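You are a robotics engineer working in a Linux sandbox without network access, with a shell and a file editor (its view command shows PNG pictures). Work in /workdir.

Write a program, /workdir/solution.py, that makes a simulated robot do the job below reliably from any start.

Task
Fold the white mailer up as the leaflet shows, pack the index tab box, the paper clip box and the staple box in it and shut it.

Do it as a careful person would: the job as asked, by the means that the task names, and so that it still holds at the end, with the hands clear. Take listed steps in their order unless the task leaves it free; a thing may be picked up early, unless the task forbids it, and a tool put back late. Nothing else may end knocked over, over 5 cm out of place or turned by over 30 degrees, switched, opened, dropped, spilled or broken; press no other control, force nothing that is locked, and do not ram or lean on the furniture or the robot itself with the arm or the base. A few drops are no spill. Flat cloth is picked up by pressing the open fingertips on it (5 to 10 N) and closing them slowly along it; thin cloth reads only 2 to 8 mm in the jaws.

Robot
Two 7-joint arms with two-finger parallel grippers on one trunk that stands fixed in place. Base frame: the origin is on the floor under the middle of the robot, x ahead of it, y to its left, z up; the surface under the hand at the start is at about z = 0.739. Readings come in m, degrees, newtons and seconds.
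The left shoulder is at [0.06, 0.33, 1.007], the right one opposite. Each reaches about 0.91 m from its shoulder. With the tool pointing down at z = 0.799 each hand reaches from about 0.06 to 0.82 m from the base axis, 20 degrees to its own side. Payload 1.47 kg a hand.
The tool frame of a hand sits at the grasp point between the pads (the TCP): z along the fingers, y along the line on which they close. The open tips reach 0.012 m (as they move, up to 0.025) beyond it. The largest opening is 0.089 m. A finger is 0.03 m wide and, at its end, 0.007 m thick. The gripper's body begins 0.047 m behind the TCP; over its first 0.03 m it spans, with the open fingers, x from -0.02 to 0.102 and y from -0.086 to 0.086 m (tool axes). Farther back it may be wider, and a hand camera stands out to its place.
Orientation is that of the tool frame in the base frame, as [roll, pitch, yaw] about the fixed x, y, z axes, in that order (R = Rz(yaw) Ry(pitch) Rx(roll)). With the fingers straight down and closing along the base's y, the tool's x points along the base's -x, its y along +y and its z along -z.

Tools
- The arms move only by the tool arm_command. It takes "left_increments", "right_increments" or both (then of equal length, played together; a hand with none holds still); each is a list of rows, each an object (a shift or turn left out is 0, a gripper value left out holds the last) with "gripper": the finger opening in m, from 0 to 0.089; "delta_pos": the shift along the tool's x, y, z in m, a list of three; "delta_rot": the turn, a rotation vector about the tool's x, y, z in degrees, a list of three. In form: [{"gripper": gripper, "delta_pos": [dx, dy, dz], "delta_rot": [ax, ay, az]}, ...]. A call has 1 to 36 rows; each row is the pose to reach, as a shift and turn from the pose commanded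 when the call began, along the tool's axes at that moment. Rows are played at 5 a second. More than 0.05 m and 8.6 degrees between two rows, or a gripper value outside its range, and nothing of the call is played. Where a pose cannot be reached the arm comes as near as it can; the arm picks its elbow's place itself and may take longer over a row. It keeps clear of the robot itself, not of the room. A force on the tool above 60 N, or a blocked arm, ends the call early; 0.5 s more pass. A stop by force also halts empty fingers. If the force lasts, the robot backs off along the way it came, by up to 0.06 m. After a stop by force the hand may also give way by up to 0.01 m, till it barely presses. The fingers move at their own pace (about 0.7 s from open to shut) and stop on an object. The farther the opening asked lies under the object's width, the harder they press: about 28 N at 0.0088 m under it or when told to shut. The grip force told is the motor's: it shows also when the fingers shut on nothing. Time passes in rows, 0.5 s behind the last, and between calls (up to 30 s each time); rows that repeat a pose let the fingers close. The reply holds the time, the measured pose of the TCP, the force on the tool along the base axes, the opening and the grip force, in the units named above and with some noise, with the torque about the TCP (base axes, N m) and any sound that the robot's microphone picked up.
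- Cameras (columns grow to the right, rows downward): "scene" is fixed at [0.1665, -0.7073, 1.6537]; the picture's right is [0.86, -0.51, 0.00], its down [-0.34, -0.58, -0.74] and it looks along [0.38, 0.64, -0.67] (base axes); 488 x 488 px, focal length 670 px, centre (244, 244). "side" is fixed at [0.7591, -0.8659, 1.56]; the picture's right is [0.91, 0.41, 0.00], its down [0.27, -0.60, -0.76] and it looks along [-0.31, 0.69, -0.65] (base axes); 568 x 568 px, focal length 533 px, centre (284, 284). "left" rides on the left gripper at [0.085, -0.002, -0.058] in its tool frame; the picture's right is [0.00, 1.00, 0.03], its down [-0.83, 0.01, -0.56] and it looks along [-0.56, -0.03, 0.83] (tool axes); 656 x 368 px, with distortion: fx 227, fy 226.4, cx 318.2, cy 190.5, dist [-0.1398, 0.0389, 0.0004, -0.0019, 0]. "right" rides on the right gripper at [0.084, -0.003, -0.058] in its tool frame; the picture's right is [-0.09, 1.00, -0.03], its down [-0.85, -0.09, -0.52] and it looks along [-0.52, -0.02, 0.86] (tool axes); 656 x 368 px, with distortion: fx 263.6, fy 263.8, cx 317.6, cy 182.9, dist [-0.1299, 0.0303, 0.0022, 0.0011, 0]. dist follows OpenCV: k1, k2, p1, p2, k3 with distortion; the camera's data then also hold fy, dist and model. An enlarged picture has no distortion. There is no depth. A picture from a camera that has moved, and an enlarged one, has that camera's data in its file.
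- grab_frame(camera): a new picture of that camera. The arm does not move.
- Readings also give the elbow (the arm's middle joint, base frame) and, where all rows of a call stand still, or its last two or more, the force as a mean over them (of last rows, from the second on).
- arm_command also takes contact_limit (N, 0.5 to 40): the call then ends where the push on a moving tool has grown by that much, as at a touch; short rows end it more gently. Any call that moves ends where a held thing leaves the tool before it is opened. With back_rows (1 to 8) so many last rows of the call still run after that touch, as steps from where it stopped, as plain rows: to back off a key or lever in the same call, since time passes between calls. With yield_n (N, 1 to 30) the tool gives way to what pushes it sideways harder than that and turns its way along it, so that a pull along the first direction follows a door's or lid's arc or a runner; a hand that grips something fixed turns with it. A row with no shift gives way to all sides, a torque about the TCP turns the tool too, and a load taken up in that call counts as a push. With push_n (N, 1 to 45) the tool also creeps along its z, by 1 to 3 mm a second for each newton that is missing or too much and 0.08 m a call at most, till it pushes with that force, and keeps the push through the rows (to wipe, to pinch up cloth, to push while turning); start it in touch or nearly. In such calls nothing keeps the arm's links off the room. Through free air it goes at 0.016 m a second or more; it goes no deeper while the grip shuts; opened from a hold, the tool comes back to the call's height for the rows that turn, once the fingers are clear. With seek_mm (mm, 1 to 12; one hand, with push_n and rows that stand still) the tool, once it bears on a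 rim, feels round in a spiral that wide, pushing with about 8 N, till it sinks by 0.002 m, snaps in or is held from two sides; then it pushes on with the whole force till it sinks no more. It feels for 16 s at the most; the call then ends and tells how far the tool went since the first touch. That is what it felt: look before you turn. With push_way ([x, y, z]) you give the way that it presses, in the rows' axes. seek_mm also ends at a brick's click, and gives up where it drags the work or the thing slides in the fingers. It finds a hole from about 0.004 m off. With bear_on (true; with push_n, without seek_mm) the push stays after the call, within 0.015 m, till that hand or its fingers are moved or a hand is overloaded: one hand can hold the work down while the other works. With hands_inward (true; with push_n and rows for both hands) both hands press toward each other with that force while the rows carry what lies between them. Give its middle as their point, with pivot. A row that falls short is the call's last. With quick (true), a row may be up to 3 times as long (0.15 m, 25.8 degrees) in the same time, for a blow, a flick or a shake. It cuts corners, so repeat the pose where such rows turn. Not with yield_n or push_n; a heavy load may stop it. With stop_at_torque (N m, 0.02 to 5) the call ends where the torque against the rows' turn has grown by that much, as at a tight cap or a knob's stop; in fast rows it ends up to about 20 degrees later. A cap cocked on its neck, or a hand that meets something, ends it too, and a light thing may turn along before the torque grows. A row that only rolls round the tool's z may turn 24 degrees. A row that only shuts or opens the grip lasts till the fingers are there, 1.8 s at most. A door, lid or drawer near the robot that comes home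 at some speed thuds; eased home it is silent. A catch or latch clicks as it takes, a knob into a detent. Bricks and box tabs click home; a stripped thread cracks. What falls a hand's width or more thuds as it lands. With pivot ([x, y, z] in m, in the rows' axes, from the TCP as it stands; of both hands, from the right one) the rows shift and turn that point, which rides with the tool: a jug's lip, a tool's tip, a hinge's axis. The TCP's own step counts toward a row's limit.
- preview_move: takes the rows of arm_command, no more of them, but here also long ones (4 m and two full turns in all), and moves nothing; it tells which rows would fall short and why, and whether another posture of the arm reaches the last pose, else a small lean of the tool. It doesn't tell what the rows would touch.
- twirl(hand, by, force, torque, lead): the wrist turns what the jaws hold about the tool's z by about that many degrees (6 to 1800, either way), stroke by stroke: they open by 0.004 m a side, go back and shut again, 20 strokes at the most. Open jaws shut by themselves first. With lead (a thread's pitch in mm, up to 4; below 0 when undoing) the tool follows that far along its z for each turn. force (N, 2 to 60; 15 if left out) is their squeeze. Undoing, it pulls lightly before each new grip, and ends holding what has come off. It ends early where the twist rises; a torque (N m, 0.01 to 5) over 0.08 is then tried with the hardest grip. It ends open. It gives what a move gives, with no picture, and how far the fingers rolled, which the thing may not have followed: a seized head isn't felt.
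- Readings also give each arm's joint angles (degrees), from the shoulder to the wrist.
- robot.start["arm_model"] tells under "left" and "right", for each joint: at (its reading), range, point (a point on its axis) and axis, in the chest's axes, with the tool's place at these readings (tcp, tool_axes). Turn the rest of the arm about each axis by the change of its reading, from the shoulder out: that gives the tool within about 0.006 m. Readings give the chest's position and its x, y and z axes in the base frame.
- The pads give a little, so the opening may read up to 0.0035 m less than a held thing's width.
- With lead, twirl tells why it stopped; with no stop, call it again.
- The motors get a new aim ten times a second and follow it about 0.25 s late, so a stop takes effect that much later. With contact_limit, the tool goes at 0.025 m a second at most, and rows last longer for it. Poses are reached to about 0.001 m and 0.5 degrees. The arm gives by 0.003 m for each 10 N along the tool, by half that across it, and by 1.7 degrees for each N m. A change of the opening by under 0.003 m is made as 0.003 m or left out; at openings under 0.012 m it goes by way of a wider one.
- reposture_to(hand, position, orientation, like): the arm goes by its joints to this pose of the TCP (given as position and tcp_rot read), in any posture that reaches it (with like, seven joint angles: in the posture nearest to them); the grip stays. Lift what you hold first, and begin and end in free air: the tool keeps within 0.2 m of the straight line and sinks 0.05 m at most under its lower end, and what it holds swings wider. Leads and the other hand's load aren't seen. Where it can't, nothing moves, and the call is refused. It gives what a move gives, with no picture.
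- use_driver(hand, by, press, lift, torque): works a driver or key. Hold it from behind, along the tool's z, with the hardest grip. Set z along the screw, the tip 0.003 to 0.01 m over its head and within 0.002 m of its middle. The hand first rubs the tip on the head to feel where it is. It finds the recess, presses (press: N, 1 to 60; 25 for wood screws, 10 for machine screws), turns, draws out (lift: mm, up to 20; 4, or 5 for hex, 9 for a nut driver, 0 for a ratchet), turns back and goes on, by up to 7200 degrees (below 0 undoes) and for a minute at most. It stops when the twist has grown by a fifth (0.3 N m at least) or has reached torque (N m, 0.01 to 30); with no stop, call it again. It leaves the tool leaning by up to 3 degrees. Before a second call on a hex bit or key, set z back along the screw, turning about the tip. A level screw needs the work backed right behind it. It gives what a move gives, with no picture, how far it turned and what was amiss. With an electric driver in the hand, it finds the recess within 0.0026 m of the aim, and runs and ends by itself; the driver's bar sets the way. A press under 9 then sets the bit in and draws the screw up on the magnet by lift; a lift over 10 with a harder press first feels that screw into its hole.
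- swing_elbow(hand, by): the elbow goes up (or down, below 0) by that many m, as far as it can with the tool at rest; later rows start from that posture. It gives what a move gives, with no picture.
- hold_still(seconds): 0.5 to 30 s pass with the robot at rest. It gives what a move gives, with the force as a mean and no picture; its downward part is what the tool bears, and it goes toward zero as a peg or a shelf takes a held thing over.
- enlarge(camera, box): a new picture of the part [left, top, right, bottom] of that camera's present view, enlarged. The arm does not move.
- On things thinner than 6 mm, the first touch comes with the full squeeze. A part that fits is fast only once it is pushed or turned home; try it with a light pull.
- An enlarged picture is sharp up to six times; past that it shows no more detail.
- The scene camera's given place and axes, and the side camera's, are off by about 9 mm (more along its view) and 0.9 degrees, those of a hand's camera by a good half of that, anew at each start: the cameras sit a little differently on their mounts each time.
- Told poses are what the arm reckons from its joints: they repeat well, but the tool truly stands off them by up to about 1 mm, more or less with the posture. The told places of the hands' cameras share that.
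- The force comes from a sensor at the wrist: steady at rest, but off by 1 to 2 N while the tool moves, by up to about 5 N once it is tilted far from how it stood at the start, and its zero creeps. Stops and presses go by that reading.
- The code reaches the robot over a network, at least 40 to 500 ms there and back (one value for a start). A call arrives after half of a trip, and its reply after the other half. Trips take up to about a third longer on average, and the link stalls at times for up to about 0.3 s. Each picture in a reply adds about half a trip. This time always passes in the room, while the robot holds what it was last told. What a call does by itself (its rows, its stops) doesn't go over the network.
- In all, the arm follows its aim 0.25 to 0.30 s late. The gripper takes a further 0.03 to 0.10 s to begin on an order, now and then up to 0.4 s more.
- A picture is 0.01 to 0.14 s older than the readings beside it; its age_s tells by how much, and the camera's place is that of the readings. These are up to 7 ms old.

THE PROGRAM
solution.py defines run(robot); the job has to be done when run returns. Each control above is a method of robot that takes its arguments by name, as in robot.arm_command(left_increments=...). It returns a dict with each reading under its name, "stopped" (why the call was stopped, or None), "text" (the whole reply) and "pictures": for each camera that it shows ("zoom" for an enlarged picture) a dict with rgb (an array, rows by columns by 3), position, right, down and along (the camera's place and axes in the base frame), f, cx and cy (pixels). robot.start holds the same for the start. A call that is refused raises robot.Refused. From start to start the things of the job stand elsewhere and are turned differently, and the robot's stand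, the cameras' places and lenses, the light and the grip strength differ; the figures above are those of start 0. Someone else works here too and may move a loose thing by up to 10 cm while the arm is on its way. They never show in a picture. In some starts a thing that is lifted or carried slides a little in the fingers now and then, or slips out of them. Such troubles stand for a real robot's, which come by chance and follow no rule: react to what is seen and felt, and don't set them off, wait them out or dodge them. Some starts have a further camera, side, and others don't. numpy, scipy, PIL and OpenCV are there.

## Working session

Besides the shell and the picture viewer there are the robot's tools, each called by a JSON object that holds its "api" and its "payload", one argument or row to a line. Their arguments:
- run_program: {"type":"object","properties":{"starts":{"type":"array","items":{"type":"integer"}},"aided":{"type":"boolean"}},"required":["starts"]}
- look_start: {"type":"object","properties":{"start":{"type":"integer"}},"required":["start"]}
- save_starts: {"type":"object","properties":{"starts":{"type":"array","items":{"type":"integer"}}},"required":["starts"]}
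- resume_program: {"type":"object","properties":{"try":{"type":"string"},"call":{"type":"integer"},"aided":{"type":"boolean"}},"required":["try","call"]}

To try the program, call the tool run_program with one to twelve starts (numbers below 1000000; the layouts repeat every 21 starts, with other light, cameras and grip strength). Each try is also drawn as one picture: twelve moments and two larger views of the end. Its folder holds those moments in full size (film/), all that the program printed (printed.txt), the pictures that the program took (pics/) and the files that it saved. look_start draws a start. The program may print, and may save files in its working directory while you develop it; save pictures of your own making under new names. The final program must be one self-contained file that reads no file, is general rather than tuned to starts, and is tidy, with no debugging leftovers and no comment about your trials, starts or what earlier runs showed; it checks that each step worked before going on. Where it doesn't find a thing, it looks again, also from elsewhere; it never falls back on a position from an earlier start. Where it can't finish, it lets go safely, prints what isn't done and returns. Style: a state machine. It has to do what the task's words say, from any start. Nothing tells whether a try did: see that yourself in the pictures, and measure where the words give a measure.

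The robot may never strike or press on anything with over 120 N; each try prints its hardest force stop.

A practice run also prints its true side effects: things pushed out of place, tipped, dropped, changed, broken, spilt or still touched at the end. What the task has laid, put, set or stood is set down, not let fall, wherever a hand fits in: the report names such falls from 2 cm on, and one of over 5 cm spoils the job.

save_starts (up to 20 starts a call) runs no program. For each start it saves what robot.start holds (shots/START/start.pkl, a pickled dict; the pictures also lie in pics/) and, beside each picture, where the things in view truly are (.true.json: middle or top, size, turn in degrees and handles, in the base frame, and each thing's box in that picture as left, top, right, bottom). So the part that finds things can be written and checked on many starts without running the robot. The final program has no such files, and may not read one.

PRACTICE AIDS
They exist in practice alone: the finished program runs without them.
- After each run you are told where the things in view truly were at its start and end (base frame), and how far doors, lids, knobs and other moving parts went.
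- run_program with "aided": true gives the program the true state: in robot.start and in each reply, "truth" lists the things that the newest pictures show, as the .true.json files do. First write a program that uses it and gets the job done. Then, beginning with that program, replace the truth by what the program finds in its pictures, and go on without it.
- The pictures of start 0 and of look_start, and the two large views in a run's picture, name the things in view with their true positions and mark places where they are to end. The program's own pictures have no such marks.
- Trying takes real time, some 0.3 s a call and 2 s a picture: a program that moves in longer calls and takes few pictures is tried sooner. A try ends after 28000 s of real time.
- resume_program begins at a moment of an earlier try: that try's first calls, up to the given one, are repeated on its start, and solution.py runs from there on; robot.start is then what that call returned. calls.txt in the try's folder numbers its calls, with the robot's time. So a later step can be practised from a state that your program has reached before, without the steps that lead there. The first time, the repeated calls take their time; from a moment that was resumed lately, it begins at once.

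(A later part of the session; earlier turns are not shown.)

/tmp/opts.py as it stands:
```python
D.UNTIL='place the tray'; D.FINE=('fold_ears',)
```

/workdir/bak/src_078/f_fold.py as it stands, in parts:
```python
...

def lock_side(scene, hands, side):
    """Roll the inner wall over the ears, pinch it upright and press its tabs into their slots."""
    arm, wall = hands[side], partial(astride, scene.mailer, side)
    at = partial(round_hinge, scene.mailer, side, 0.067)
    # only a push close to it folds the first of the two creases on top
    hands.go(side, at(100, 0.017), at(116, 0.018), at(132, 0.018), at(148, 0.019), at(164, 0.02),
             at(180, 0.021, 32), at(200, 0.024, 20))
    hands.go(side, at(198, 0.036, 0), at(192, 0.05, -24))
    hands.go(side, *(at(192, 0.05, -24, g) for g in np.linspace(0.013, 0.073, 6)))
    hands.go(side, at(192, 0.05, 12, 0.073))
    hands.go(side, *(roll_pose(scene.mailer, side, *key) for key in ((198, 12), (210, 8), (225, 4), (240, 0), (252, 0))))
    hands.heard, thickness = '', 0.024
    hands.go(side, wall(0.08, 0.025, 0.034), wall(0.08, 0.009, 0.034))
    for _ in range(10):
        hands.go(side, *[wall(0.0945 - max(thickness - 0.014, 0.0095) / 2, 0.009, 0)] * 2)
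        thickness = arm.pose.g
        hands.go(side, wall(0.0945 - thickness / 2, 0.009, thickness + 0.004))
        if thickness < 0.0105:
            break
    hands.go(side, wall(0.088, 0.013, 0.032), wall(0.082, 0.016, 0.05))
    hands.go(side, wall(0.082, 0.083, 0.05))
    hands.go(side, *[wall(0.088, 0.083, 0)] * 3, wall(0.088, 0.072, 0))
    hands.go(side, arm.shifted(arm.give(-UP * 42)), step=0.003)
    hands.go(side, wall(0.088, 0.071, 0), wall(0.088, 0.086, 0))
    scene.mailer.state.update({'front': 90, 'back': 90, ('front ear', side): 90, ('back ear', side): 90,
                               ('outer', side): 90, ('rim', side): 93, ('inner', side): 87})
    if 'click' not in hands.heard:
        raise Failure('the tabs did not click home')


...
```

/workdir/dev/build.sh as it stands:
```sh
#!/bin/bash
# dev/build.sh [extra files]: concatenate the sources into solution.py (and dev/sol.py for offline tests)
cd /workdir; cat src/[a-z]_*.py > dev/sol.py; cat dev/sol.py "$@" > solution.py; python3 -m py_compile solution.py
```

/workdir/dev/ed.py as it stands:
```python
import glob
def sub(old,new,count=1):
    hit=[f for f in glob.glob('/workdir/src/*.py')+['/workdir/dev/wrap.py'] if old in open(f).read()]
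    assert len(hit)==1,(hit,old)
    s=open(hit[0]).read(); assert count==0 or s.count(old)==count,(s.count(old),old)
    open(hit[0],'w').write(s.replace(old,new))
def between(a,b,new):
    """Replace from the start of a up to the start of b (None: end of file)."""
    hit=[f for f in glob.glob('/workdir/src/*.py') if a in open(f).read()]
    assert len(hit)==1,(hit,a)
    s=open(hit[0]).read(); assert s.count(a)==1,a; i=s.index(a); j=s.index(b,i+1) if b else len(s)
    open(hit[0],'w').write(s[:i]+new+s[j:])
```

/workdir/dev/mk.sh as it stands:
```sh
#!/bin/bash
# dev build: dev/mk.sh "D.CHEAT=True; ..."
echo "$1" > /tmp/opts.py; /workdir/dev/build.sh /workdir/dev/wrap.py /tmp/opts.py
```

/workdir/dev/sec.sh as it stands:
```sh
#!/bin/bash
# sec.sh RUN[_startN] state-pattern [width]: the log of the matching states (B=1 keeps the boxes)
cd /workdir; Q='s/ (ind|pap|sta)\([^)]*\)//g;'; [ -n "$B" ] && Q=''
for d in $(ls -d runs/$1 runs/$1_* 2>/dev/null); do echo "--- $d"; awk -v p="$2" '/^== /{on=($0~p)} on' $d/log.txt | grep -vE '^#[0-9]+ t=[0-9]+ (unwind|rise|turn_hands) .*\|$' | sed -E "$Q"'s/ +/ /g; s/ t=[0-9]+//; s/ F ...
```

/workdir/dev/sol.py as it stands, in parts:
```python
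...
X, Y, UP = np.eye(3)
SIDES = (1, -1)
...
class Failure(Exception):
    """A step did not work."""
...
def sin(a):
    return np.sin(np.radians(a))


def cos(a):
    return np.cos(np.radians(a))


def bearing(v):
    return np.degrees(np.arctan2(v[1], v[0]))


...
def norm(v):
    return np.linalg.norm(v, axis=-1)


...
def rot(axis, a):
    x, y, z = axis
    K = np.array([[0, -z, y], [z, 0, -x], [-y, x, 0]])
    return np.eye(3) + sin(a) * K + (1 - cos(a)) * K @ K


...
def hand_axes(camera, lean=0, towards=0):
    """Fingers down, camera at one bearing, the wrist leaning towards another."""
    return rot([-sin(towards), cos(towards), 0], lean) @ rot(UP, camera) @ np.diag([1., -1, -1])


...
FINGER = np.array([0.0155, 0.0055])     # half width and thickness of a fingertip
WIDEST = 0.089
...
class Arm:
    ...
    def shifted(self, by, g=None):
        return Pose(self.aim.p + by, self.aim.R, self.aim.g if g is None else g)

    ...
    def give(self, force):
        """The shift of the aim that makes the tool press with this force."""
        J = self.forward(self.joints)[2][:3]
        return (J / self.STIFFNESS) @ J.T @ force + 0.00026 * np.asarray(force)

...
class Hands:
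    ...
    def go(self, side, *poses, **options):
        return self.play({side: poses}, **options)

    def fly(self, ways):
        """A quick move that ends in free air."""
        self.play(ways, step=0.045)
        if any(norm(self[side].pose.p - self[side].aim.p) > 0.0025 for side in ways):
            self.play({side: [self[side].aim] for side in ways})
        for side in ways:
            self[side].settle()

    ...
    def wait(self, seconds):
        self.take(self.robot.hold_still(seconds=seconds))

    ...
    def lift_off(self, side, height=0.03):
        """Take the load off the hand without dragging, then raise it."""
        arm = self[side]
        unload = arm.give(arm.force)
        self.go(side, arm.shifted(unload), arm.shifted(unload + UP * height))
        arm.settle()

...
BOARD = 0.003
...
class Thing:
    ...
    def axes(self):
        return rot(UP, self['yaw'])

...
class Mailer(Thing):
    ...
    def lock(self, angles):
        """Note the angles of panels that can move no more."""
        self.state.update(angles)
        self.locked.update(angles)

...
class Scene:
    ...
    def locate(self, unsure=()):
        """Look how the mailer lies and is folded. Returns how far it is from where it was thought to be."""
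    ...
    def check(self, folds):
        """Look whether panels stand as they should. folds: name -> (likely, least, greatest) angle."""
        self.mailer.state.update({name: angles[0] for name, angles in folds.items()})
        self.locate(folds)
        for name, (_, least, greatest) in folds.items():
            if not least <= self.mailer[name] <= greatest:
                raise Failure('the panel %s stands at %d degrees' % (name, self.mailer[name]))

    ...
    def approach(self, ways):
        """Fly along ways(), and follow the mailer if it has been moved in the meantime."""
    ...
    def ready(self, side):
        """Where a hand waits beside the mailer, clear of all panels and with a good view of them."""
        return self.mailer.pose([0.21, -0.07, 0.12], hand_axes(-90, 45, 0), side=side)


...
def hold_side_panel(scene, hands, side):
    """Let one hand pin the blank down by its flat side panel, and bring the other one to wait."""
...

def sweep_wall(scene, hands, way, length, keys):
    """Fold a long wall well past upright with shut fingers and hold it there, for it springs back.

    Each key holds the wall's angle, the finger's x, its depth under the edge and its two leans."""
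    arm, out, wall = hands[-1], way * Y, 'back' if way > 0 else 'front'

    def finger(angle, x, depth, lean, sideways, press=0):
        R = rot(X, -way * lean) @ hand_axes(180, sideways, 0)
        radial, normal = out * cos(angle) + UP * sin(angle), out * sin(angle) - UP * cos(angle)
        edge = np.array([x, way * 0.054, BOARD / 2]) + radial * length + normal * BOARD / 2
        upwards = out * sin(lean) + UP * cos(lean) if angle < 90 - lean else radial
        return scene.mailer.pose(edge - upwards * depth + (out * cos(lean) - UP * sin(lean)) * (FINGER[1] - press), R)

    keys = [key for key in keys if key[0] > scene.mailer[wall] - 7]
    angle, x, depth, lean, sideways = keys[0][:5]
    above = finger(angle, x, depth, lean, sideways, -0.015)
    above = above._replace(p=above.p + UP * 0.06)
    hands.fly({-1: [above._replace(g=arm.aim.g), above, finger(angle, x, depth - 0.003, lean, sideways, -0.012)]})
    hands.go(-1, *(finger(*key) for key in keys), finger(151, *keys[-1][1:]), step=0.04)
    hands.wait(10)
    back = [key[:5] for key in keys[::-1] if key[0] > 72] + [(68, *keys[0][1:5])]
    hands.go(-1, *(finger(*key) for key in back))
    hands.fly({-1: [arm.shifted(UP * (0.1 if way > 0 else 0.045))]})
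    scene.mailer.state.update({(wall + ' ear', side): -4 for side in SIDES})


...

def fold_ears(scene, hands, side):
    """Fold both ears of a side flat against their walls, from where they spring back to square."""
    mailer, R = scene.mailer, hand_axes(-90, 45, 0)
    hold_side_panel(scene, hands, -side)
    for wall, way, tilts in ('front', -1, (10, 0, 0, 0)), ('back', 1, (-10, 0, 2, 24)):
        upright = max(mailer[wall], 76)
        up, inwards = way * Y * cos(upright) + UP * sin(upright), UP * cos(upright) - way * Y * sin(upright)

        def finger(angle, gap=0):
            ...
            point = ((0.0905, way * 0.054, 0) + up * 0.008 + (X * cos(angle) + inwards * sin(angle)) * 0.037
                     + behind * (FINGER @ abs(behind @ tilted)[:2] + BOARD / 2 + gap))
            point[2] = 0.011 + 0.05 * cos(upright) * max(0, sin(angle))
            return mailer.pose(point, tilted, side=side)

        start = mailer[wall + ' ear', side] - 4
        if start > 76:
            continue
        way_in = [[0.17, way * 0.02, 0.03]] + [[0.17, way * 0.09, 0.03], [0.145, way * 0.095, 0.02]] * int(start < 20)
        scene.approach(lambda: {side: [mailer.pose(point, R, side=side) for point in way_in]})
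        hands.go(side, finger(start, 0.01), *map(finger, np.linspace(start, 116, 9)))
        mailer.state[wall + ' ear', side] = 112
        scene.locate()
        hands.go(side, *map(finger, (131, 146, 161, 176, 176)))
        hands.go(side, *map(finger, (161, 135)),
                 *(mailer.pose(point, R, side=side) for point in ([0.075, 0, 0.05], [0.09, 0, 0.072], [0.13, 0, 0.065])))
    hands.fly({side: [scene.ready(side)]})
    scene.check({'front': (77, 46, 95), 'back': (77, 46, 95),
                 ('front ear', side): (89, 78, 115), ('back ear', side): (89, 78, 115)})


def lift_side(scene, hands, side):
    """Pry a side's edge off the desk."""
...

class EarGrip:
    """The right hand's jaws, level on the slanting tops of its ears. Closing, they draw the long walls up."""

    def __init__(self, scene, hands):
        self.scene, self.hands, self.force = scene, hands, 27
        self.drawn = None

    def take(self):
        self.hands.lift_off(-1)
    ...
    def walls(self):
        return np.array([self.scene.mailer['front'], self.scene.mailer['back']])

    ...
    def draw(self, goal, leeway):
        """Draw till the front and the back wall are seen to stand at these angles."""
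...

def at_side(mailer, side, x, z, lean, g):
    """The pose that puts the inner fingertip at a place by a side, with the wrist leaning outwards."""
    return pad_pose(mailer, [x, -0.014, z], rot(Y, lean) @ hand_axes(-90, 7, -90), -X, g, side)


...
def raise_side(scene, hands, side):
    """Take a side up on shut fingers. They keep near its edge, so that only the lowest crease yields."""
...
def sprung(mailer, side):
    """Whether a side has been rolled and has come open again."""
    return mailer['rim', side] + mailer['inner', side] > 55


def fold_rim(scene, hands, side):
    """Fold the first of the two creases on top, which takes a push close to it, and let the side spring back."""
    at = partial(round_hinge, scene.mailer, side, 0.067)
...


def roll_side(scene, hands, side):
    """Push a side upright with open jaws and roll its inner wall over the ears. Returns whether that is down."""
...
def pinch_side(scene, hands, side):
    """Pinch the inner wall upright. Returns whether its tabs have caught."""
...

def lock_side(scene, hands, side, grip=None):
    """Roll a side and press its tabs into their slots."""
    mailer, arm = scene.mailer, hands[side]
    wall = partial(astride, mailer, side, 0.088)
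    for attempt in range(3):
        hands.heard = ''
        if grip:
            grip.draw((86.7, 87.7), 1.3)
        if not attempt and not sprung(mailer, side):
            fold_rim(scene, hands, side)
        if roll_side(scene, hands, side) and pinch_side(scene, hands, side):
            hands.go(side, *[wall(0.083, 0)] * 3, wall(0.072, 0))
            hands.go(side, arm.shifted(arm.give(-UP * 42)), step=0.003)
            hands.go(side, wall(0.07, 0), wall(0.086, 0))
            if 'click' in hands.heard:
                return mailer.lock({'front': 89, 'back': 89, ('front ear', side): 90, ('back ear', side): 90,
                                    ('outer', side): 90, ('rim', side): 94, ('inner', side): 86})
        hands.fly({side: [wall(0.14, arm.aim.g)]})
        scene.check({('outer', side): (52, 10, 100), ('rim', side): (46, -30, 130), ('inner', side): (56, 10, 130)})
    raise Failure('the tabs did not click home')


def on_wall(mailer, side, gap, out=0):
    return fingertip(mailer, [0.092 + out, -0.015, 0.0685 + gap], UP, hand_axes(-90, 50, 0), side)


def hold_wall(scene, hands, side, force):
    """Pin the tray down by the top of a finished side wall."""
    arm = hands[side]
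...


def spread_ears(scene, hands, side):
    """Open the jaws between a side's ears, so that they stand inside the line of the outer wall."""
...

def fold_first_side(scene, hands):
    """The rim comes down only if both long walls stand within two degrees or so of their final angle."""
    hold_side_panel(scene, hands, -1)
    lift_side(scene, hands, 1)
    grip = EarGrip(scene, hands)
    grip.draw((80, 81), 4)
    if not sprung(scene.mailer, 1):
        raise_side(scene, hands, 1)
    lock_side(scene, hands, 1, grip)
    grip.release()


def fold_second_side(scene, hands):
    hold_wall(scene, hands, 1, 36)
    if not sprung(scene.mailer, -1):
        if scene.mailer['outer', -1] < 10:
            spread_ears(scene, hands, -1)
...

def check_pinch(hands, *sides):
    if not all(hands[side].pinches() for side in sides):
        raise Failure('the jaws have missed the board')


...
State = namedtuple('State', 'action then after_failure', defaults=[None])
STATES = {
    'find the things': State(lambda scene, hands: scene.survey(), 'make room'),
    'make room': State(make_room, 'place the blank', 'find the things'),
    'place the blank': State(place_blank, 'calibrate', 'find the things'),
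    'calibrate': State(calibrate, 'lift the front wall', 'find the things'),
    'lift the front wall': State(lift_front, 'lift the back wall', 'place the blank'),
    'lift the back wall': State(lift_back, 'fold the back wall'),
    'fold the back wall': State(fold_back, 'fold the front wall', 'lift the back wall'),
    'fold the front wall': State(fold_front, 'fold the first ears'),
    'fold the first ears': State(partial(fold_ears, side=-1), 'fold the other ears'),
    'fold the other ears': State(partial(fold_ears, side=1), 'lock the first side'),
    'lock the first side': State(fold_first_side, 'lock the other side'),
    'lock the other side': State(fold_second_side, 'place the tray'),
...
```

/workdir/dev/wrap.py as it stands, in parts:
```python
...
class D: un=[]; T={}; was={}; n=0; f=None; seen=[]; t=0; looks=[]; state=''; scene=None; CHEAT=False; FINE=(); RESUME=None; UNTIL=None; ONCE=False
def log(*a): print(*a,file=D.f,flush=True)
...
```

```bash
cd /workdir
cat > /tmp/exp.py <<'E'
def _exp(scene,hands):
    mailer=scene.mailer
    D.FINE=('_exp','fold_rim','roll_side','pinch_side','lock_side')
    hold_side_panel(scene, hands, -1)
    def pose(walls, force, shift=0):
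        x = 0.088 + 0.018 * cos(walls.mean())
        a, b = np.c_[[x, x], (0.054 + 0.054 * cos(walls) - 0.039 * sin(walls)) * (-1, 1), BOARD / 2 + 0.054 * sin(walls) + 0.039 * cos(walls)] + shift
        R = rot(X, bearing((b - a)[1:])) @ hand_axes(180, 86, 0)
        p = mailer.pose((a + b) / 2, R, min(norm(b - a) - 2 * FINGER[1], WIDEST), (-FINGER[0], 0, -0.016), 1)
        return p._replace(p=p.p + hands[1].give(-UP * force))
    w=np.array([mailer['front'],mailer['back']])
    scene.approach(lambda:{1:[mailer.pose([0.17, 0, 0.07], hand_axes(-90, 45, 0)),pose(w,0,(0.05,0,0.03)),pose(w,0,UP*0.012)]})
    hands.go(1,*(pose(w,f) for f in (-2,7,14)))
    top=np.array([92.,92.])
    hands.go(1,*(pose(v,14) for v in np.linspace(w,top,7)))
    hands.go(1,pose(top,14))
    hands.lift_off(1)
    hands.fly({1:[hands[1].shifted(mailer.axes@X*0.06),scene.ready(1)]})
    scene.check({'front':(83,40,100),'back':(83,40,100)})
    hands.wait(1)
    lift_side(scene, hands, 1)
    raise_side(scene, hands, 1)
    lock_side(scene, hands, 1)
    raise KeyboardInterrupt
STATES['lock the first side']=STATES['lock the first side']._replace(action=_exp)
D.RESUME=('103_start163','lock the first side'); D.ONCE=True
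E
dev/build.sh dev/wrap.py /tmp/exp.py
```

```text
(no output)
```

{"api": "resume_program", "payload": {
  "try": "103_start163",
  "call": 288,
  "aided": true
}}

```text
start 163: the program ran to its end; ended at 541 s after 79 calls; force stops 0; side effects: starter box left side is still touched; starter box left roll is still touched; picture: runs/105_start163/film.png
truly, at the start (base frame, m): white mailer middle [0.547, 0.064, 0.747], turned 75.0 degrees; index tab box middle [0.861, -0.062, 0.754], turned -39.0 degrees; white mailer inside top [0.543, 0.065, 0.749], turned 75.0 degrees; paper clip box middle [0.587, 0.354, 0.754], turned 56.0 degrees; staple box middle [0.793, -0.363, 0.754], turned -168.0 degrees; white mailer left inner wall middle [0.495, -0.126, 0.747], turned to 0.0 degrees (shut 90.0, open 0.0); white mailer left wall top middle [0.504, -0.092, 0.747], turned to 0.0 degrees (shut 90.0, open 0.0); white mailer right lid wing middle [0.409, 0.211, 0.747], turned to 0.0 degrees (shut 90.0, open 0.0); white mailer right back ear middle [0.495, 0.196, 0.747], turned to 0.0 degrees (shut 90.0, open 0.0); white mailer left outer wall middle [0.514, -0.058, 0.747], turned to -0.0 degrees (shut 90.0, open 0.0); white mailer lid middle [0.381, 0.109, 0.747], turned to -0.0 degrees (shut 90.0, open 0.0); white mailer back wall middle [0.463, 0.087, 0.747], turned to -0.0 degrees (shut 90.0, open 0.0); white mailer left back ear middle [0.435, -0.023, 0.747], turned to 0.0 degrees (shut 90.0, open 0.0); white mailer tuck flap middle [0.303, 0.131, 0.747], turned to -0.0 degrees (shut 90.0, open 0.0); white mailer left front ear middle [0.599, -0.068, 0.747], turned to -0.0 degrees (shut 90.0, open 0.0); white mailer right outer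 wall middle [0.58, 0.185, 0.747], turned to -0.0 degrees (shut 90.0, open 0.0)
truly, at the end (base frame, m): white mailer middle [0.548, -0.01, 0.747], turned 87.0 degrees; index tab box middle [0.701, -0.242, 0.754], turned -55.0 degrees; white mailer inside top [0.544, -0.01, 0.749], turned 87.0 degrees; paper clip box middle [0.591, 0.391, 0.754], turned 60.0 degrees; staple box middle [0.702, -0.39, 0.754], turned -171.0 degrees; white mailer left wall top middle [0.538, -0.172, 0.747], turned to 0.6 degrees (shut 90.0, open 0.0); white mailer left inner wall middle [0.536, -0.207, 0.748], turned to -0.0 degrees (shut 90.0, open 0.0); white mailer left outer wall middle [0.54, -0.136, 0.747], turned to -0.1 degrees (shut 90.0, open 0.0); white mailer left front ear middle [0.577, -0.102, 0.781], turned to 89.0 degrees (shut 90.0, open 0.0); white mailer left back ear middle [0.508, -0.097, 0.781], turned to 92.4 degrees (shut 90.0, open 0.0); white mailer right lid wing middle [0.49, 0.099, 0.864], turned to 0.2 degrees (shut 90.0, open 0.0); white mailer right inner wall middle [0.554, 0.093, 0.817], turned to 65.0 degrees (shut 90.0, open 0.0); white mailer right wall top middle [0.555, 0.123, 0.802], turned to 41.4 degrees (shut 90.0, open 0.0); white mailer tuck flap middle [0.483, -0.007, 0.945], turned to -0.0 degrees (shut 90.0, open 0.0); white mailer lid middle [0.484, -0.007, 0.864], turned to 7.7 degrees (shut 90.0, open 0.0); white mailer left lid wing middle [0.478, -0.112, 0.864], turned to -0.0 degrees (shut 90.0, open 0.0)
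truly, parts that move: white mailer left inner wall turns from 90 (shut) to 0 (open) degrees: 0 at the start, 0 to 0 on the way, -0 at the end; white mailer left wall top turns from 90 (shut) to 0 (open) degrees: 0 at the start, 0 to 0.7 on the way, 0.6 at the end; white mailer right lid wing turns from 90 (shut) to 0 (open) degrees: 0 at the start, 0 to 1.5 on the way, 0.2 at the end; white mailer right back ear turns from 90 (shut) to 0 (open) degrees: 0 at the start, -8 to 170.5 on the way, 86.5 at the end; white mailer left outer wall turns from 90 (shut) to 0 (open) degrees: -0 at the start, -0.1 to 0.7 on the way, -0.1 at the end; white mailer lid turns from 90 (shut) to 0 (open) degrees: -0 at the start, -0 to 13 on the way, 7.7 at the end; white mailer back wall turns from 90 (shut) to 0 (open) degrees: -0 at the start, -0 to 140.5 on the way, 82.7 at the end; white mailer left back ear turns from 90 (shut) to 0 (open) degrees: 0 at the start, -7.8 to 171.8 on the way, 92.4 at the end
```

```bash
cd /workdir && dev/sec.sh 105_start163 'lock the first' 260 | grep -vE 'feel_desk|pry' | sed -E 's/ (o|r|i|fe|be)-=-?[0-9.]+//g' | cut -c1-170 | head -42
```

```text
--- runs/105_start163
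== lock the first side call 288
#289 approach L(75.2 2.5 90.8) F(-0 -1 -2) o51.9 | x=545 y=-10 yaw=88 fe+=90 front=76 back=72 be+=89 lid=8
 look0 0.77 err(-0.2 2.3 -0.3) 
#292 _exp L(75.9 3.2 75.9) F(-0 -1 8) o51.6 | be+=88.9 fe+=89.6 o+=0.0 r+=0.1 i+=0.0
#293 _exp L(71.5 0.6 65.6) F(1 0 9) o14.1 | be+=94.7 fe+=95.5 o+=0.0 r+=0.1 back=92.5
#294 _exp L(71.5 0.6 65.5) F(1 0 9) o14.1 | be+=94.7 fe+=95.5 o+=0.0 r+=0.1 back=92.5
#295 lift_off L(71.3 0.5 94.9) o14.4 | fe+=90 be+=89
#296 _exp L(209.9 -69.9 120.8) | i+=0.0 r+=0.1 front=83.3 back=82.8 fe+=89.6
 look1 0.80 err(0.2 1.4 -0.3) fe+=77/90
 check front=84/83 back=82/83
#299 wait
#300 approach L(209.2 -26.0 22.7) o60.0
 look2 0.78 err(0.2 0.0 -0.2) 
 look3 0.79 err(0.6 0.7 0.6) 
 check i+=18/17
#318 raise_side L(270.7 -13.7 30.8)
#319 raise_side L(95.1 -13.6 91.0) | i+=25 r+=5 o+=85
 look4 0.78 err(0.3 2.0 0.2) 
 check o+=86/85
#322 fold_rim L(78.9 -15.3 80.3) F(3 2 5) | r+=17.4 i+=34.2 o+=93.2 fe+=108.3 be+=111.4
#323 fold_rim L(69.4 -16.9 67.7) F(1 2 12) | r+=71.2 i+=31.5 fe+=108.6 o+=93.3 be+=113.5
#324 fold_rim L(180.2 -14.4 62.8) | r+=35.1 i+=18.6 o+=49.9 fe+=89.6 be+=88.9
#325 roll_side L(202.7 -14.1 46.4) o55.2 | r+=35.1 i+=18.6 o+=49.9 fe+=89.6 be+=88.9
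#326 roll_side L(67.2 -14.0 48.9) o55.2 | r+=73.2 i+=35.1 fe+=96.7 o+=90.2 be+=95.1 front=79.3
#327 roll_side L(73.2 -14.1 31.7) o44.4/1 | i+=62.9 r+=73.7 fe+=89.0 o+=87.9 be+=89.0 front=80.0
#328 roll_side L(82.3 -13.5 20.3) o24.3/1 | i+=88.6 o+=88.9 fe+=89.2 r+=74.4 be+=89.2 front=81.2
#329 pinch_side L(80.7 -12.3 9.3) o33.6/1 | i+=87.1 o+=88.8 fe+=89.2 r+=73.6 be+=89.2 front=81.2
#330 pinch_side L(90.2 -12.0 8.6) o9.3/26 | o+=90.0 i+=111.4 fe+=89.5 r+=68.6 be+=89.5 front=81.8
#331 pinch_side L(90.0 -12.6 8.9) o13.5/1 | o+=89.8 i+=109.1 fe+=89.5 r+=69.0 be+=89.5 front=81.8
#332 pinch_side L(83.2 -12.0 82.5) o49.5 | i+=59.7 r+=41.4 fe+=86.9 o+=51.3 be+=86.9
 look5 0.68 err(0.6 1.7 -0.2) o+=40/51 r+=84/41 i+=102/60
#335 lock_side L(87.8 -11.5 139.3) o49.5 | i+=59.6 r+=41.4
 look6 0.79 err(-0.1 1.3 0.0) fe+=95/87 r+=46/41 i+=55/60
 check o+=51/51 r+=46/41 i+=55/60
#338 roll_side L(202.6 -13.9 46.1) o54.3 | r+=41.4 o+=51.3 i+=59.6 fe+=86.9 be+=86.9
#339 roll_side L(67.0 -14.6 49.7) F(2 0 1) o54.9/1 | i+=64.9 r+=44.7 fe+=90.1 o+=90.4 be+=90.1 front=81.8
#340 roll_side L(72.4 -14.2 32.0) o44.7 | i+=81.1 r+=55.2 fe+=90.3 o+=89.0 be+=89.6 front=81.8
#341 roll_side L(83.1 -14.0 20.3) F(1 1 2) o23.1/1 | i+=99.5 fe+=89.4 o+=89.1 r+=64.4 be+=89.3 front=81.7
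#342 pinch_side L(80.2 -11.9 8.4) o34.5 | i+=95.8 o+=88.8 fe+=89.2 r+=64.0 be+=89.2 front=81.7
#343 pinch_side L(89.8 -12.0 8.2) F(-2 2 -0) o9.3/26 | o+=90.0 i+=111.3 fe+=89.5 r+=68.8 be+=89.5 front=81.7
#344 pinch_side L(90.8 -12.5 9.4) o13.5 | o+=89.9 i+=111.1 fe+=89.5 r+=67.9 be+=89.5 front=81.7
```

```bash
cd /workdir && cp -r src bak/src_103
cat > /tmp/e2.py <<'E'
from ed import *
between("def sweep_wall(","def fold_ears(",'''def fold_wall(scene, hands, way, length, keys, way_out):
    """Fold a long wall far past upright with shut fingers and hold it there, till it springs back to upright only.

    Each key holds the wall's angle, the finger's x, its depth under the edge and its two leans."""
    mailer, arm, out, wall = scene.mailer, hands[-1], way * Y, 'back' if way > 0 else 'front'

    def finger(angle, x, depth, lean, sideways, press=0):
        R = rot(X, -way * lean) @ hand_axes(180, sideways, 0)
        radial, normal = out * cos(angle) + UP * sin(angle), out * sin(angle) - UP * cos(angle)
        edge = np.array([x, way * 0.054, BOARD / 2]) + radial * length + normal * BOARD / 2
        upwards = out * sin(lean) + UP * cos(lean) if angle < 90 - lean else radial
        return mailer.pose(edge - upwards * depth + (out * cos(lean) - UP * sin(lean)) * (FINGER[1] - press), R)

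    hold_side_panel(scene, hands, 1)
    deepest, way_in = 156, []
    for _ in range(3):
        keys = [key for key in keys if key[0] > mailer[wall] - 12]
        angle, x, depth, lean, sideways = keys[0][:5]
        above = finger(angle, x, depth, lean, sideways, -0.015)
        above = above._replace(p=above.p + UP * 0.06)
        hands.fly({-1: way_in + [above._replace(g=arm.aim.g), above,
                                 finger(angle, x, depth - 0.003, lean, sideways, -0.012)]})
        hands.go(-1, *(finger(*key) for key in keys), finger(deepest, *keys[-1][1:]), step=0.04)
        hands.wait(12)
        hands.go(-1, *(finger(*key[:5]) for key in keys[::-1] if key[0] > 72), finger(68, x, depth, lean, sideways))
        way_in = way_out[::-1] + [arm.shifted(UP * (0.1 if way > 0 else 0.045))]
        hands.fly({-1: way_in[::-1]})
        mailer.state.update({(wall + ' ear', side): -10 for side in SIDES})
        scene.check({wall: (87, 62, 100), 'lid': (mailer['lid'], -15, 30)})
        if mailer[wall] > 87:
            return
        deepest = min(deepest + 1.4 * (89 - mailer[wall]), 168)
    raise Failure('it springs back too far')


def before_lid(mailer):
    return mailer.pose([-0.03, -0.135, 0.12], hand_axes(180))


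def fold_back(scene, hands):
    keys = [(angle, 0.112, min(angle / 700, 0.018), 25, 10) for angle in (9, 17, 26, 35, 45, 55, 65, 77, 89, 101)]
    keys += [(112, 0.105, 0.025, 25, 5), (122, 0.075, 0.04, 22, 0), (129, 0.045, 0.07, 17, 0),
             (135, 0.02, 0.103, 10, 0), (146, 0.02, 0.106, 5, 0)]
    fold_wall(scene, hands, 1, 0.157, keys,
              [scene.mailer.pose([0.05, -0.05, 0.26], hand_axes(180)), before_lid(scene.mailer)])
    scene.mailer.locked.add('base')


def straighten_lid(scene, hands):
    """Push the lid back in line with its wall, or its wings would stand in the way of the sides."""
    mailer = scene.mailer

    def finger(back, lid, gap=0):
        y, z = 0.0655 * np.array([cos(back), sin(back)]) + 0.155 * np.array([cos(back + lid), sin(back + lid)])
        return mailer.pose([-0.03, y + 0.047 - gap, z], hand_axes(180, 15, -90))

    hold_side_panel(scene, hands, 1)
    hands.fly({-1: [before_lid(mailer), finger(mailer['back'], mailer['lid'], 0.02)]})
    hands.go(-1, finger(73, -2), step=0.015)
    hands.fly({-1: [before_lid(mailer)]})
    scene.check({'back': (75, 55, 95), 'lid': (0, -15, 7)})


def fold_front(scene, hands):
    keys = [(angle, 0.03, min(0.008 + angle / 15000, 0.012), 7, -20, 0.001) for angle in range(14, 147, 12)]
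    fold_wall(scene, hands, -1, 0.065, keys, [scene.mailer.pose([-0.19, -0.1, 0.13], hand_axes(-110)), scene.ready(-1)])


''')
sub("[[0.17, way * 0.09, 0.03], [0.145, way * 0.095, 0.02]]","[[0.17, way * 0.1, 0.03], [0.14, way * 0.105, 0.02]]")
sub("""        mailer.state[wall + ' ear', side] = 112
        scene.locate()
""","""        mailer.state[wall + ' ear', side] = 124
        with suppress(Failure):
            scene.locate()
""")
sub("'front': (77, 46, 95), 'back': (77, 46, 95)","'front': (78, 46, 95), 'back': (74, 46, 95)")
between("class EarGrip:","def at_side(",'''def stand_walls(scene, hands):
    """Draw the long walls upright, with level jaws that close on the slanting tops of two ears.

    A side's rim comes down only if both walls stand within two degrees or so of their final angle."""
    mailer = scene.mailer
    side = -1 if mailer['outer', 1] + mailer['inner', 1] > 30 else 1

    def walls():
        return np.array([mailer['front'], mailer['back']])

    def jaws(angles, force, shift=0):
        x = 0.089 + 0.01 * cos(angles.mean())
        a, b = np.c_[[x, x], (0.054 + 0.054 * cos(angles) - 0.039 * sin(angles)) * (-1, 1),
                     BOARD / 2 + 0.054 * sin(angles) + 0.039 * cos(angles)] + shift
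        R = rot(X, bearing((b - a)[1:])) @ hand_axes(180, 87, 0)
        pose = mailer.pose((a + b) / 2, R, min(norm(b - a) - 2 * FINGER[1], WIDEST), (-FINGER[0], 0, -0.016), side)
        return pose._replace(p=pose.p + hands[side].give(-UP * force))

    if side > 0:
        hold_side_panel(scene, hands, -1)
    scene.approach(lambda: {side: [mailer.pose([0.17, 0, 0.07], hand_axes(-90, 45, 0), side=side),
                                   jaws(walls(), 0, (0.05, 0, 0.03)), jaws(walls(), 0, UP * 0.012)]})
    drawn = walls()
    hands.go(side, *(jaws(drawn, force) for force in (-2, 7, 14)))
    for _ in range(4):
        start, drawn = drawn, np.minimum(drawn + 0.9 * (88.5 - walls()), 95)
        hands.go(side, *(jaws(angles, 14) for angles in np.linspace(start, drawn, 6)))
        scene.check({'front': (88, 46, 100), 'back': (88, 46, 100)})
        if abs(walls() - 88.5).max() < 1.3:
            break
    hands.lift_off(side)
    hands.fly({side: [jaws(drawn, 0, (0.06, 0, 0.03)), scene.ready(side)]})
    scene.check({'front': (88, 84, 92), 'back': (88, 84, 92)})


''')
between("def lock_side(","def on_wall(",'''def lock_side(scene, hands, side):
    """Roll a side and press its tabs into their slots."""
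    mailer, arm = scene.mailer, hands[side]
    wall = partial(astride, mailer, side, 0.088)
    if not sprung(mailer, side):
        lift_side(scene, hands, side)
        raise_side(scene, hands, side)
        fold_rim(scene, hands, side)
    for _ in range(2):
        hands.heard = ''
        if roll_side(scene, hands, side) and pinch_side(scene, hands, side):
            hands.go(side, *[wall(0.083, 0)] * 3, wall(0.072, 0))
            hands.go(side, arm.shifted(arm.give(-UP * 42)), step=0.003)
            hands.go(side, wall(0.07, 0), wall(0.086, 0))
            if 'click' in hands.heard:
                return mailer.lock({'front': 89, 'back': 89, ('front ear', side): 90, ('back ear', side): 90,
                                    ('outer', side): 90, ('rim', side): 94, ('inner', side): 86})
        hands.fly({side: [wall(0.14, arm.aim.g)]})
        scene.check({('outer', side): (52, 10, 100), ('rim', side): (46, -30, 130), ('inner', side): (56, 10, 130)})
    raise Failure('the tabs did not click home')


''')
between("def fold_first_side(","def check_pinch(",'''def fold_first_side(scene, hands):
    hold_side_panel(scene, hands, -1)
    lock_side(scene, hands, 1)
    hands.lift_off(-1)
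    hands.fly({-1: [scene.mailer.pose([0.16, 0, 0.09], hand_axes(180, 70, 0), side=-1)]})


def fold_second_side(scene, hands):
    hold_wall(scene, hands, 1, 36)
    if scene.mailer['outer', -1] < 10:
        spread_ears(scene, hands, -1)
    lock_side(scene, hands, -1)
    hands.lift_off(1)


''')
sub("""State(fold_back, 'fold the front wall', 'lift the back wall'),
""","""State(fold_back, 'straighten the lid', 'lift the back wall'),
    'straighten the lid': State(straighten_lid, 'fold the front wall'),
""")
sub("""State(partial(fold_ears, side=1), 'lock the first side'),
    'lock the first side': State(fold_first_side, 'lock the other side'),""","""State(partial(fold_ears, side=1), 'stand the walls up'),
    'stand the walls up': State(stand_walls, 'lock the first side'),
    'lock the first side': State(fold_first_side, 'lock the other side', 'stand the walls up'),""")
E
dev/py /tmp/e2.py && dev/mk.sh "D.UNTIL='place the tray'; ATTEMPTS=3" && cat > dev/draw.sh <<'E'
#!/bin/bash
# dev/draw.sh RUN: the walls' story, one paragraph per start
for d in /workdir/runs/$1_*; do echo "-- ${d##*/}"; awk '/^== /{on=($0~"fold the (back|front|first|other)|straighten|stand the|lock the")} on' $d/log.txt | grep -E '^#[0-9]+ t=[0-9]+ (wait|straighten_lid|stand_walls|raise_side|fold_rim|roll_side|pinch_side|lock_side)|check (front|back)|^!!' | sed -E 's/^#[0-9]+ t=[0-9]+ //; s/ (ind|pap|sta)\([^)]*\)//g; s/ [LR]\([^|]*(click)[^|]*\|/ CLICK/; s/ [LR]\([^|]*\|//; s/ (i.|o.|w.|x|y|yaw)=-?[0-9]+//g; /^(roll|pinch|lock|raise)/s/ .e.=-?[0-9]+//g; /^wait/s/ .e-=-?[0-9]+//g; s/_(side|walls|lid)//; s/ \|//; s/ .e.=[0-9]+\/[0-9]+//g; s/front/f/; s/back/b/; s/ +/ /g' | grep -E '=|CLICK|!!' | tr '\n' ';' | cut -c1-${2:-900}; echo; done
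E
```

```text
(no output)
```

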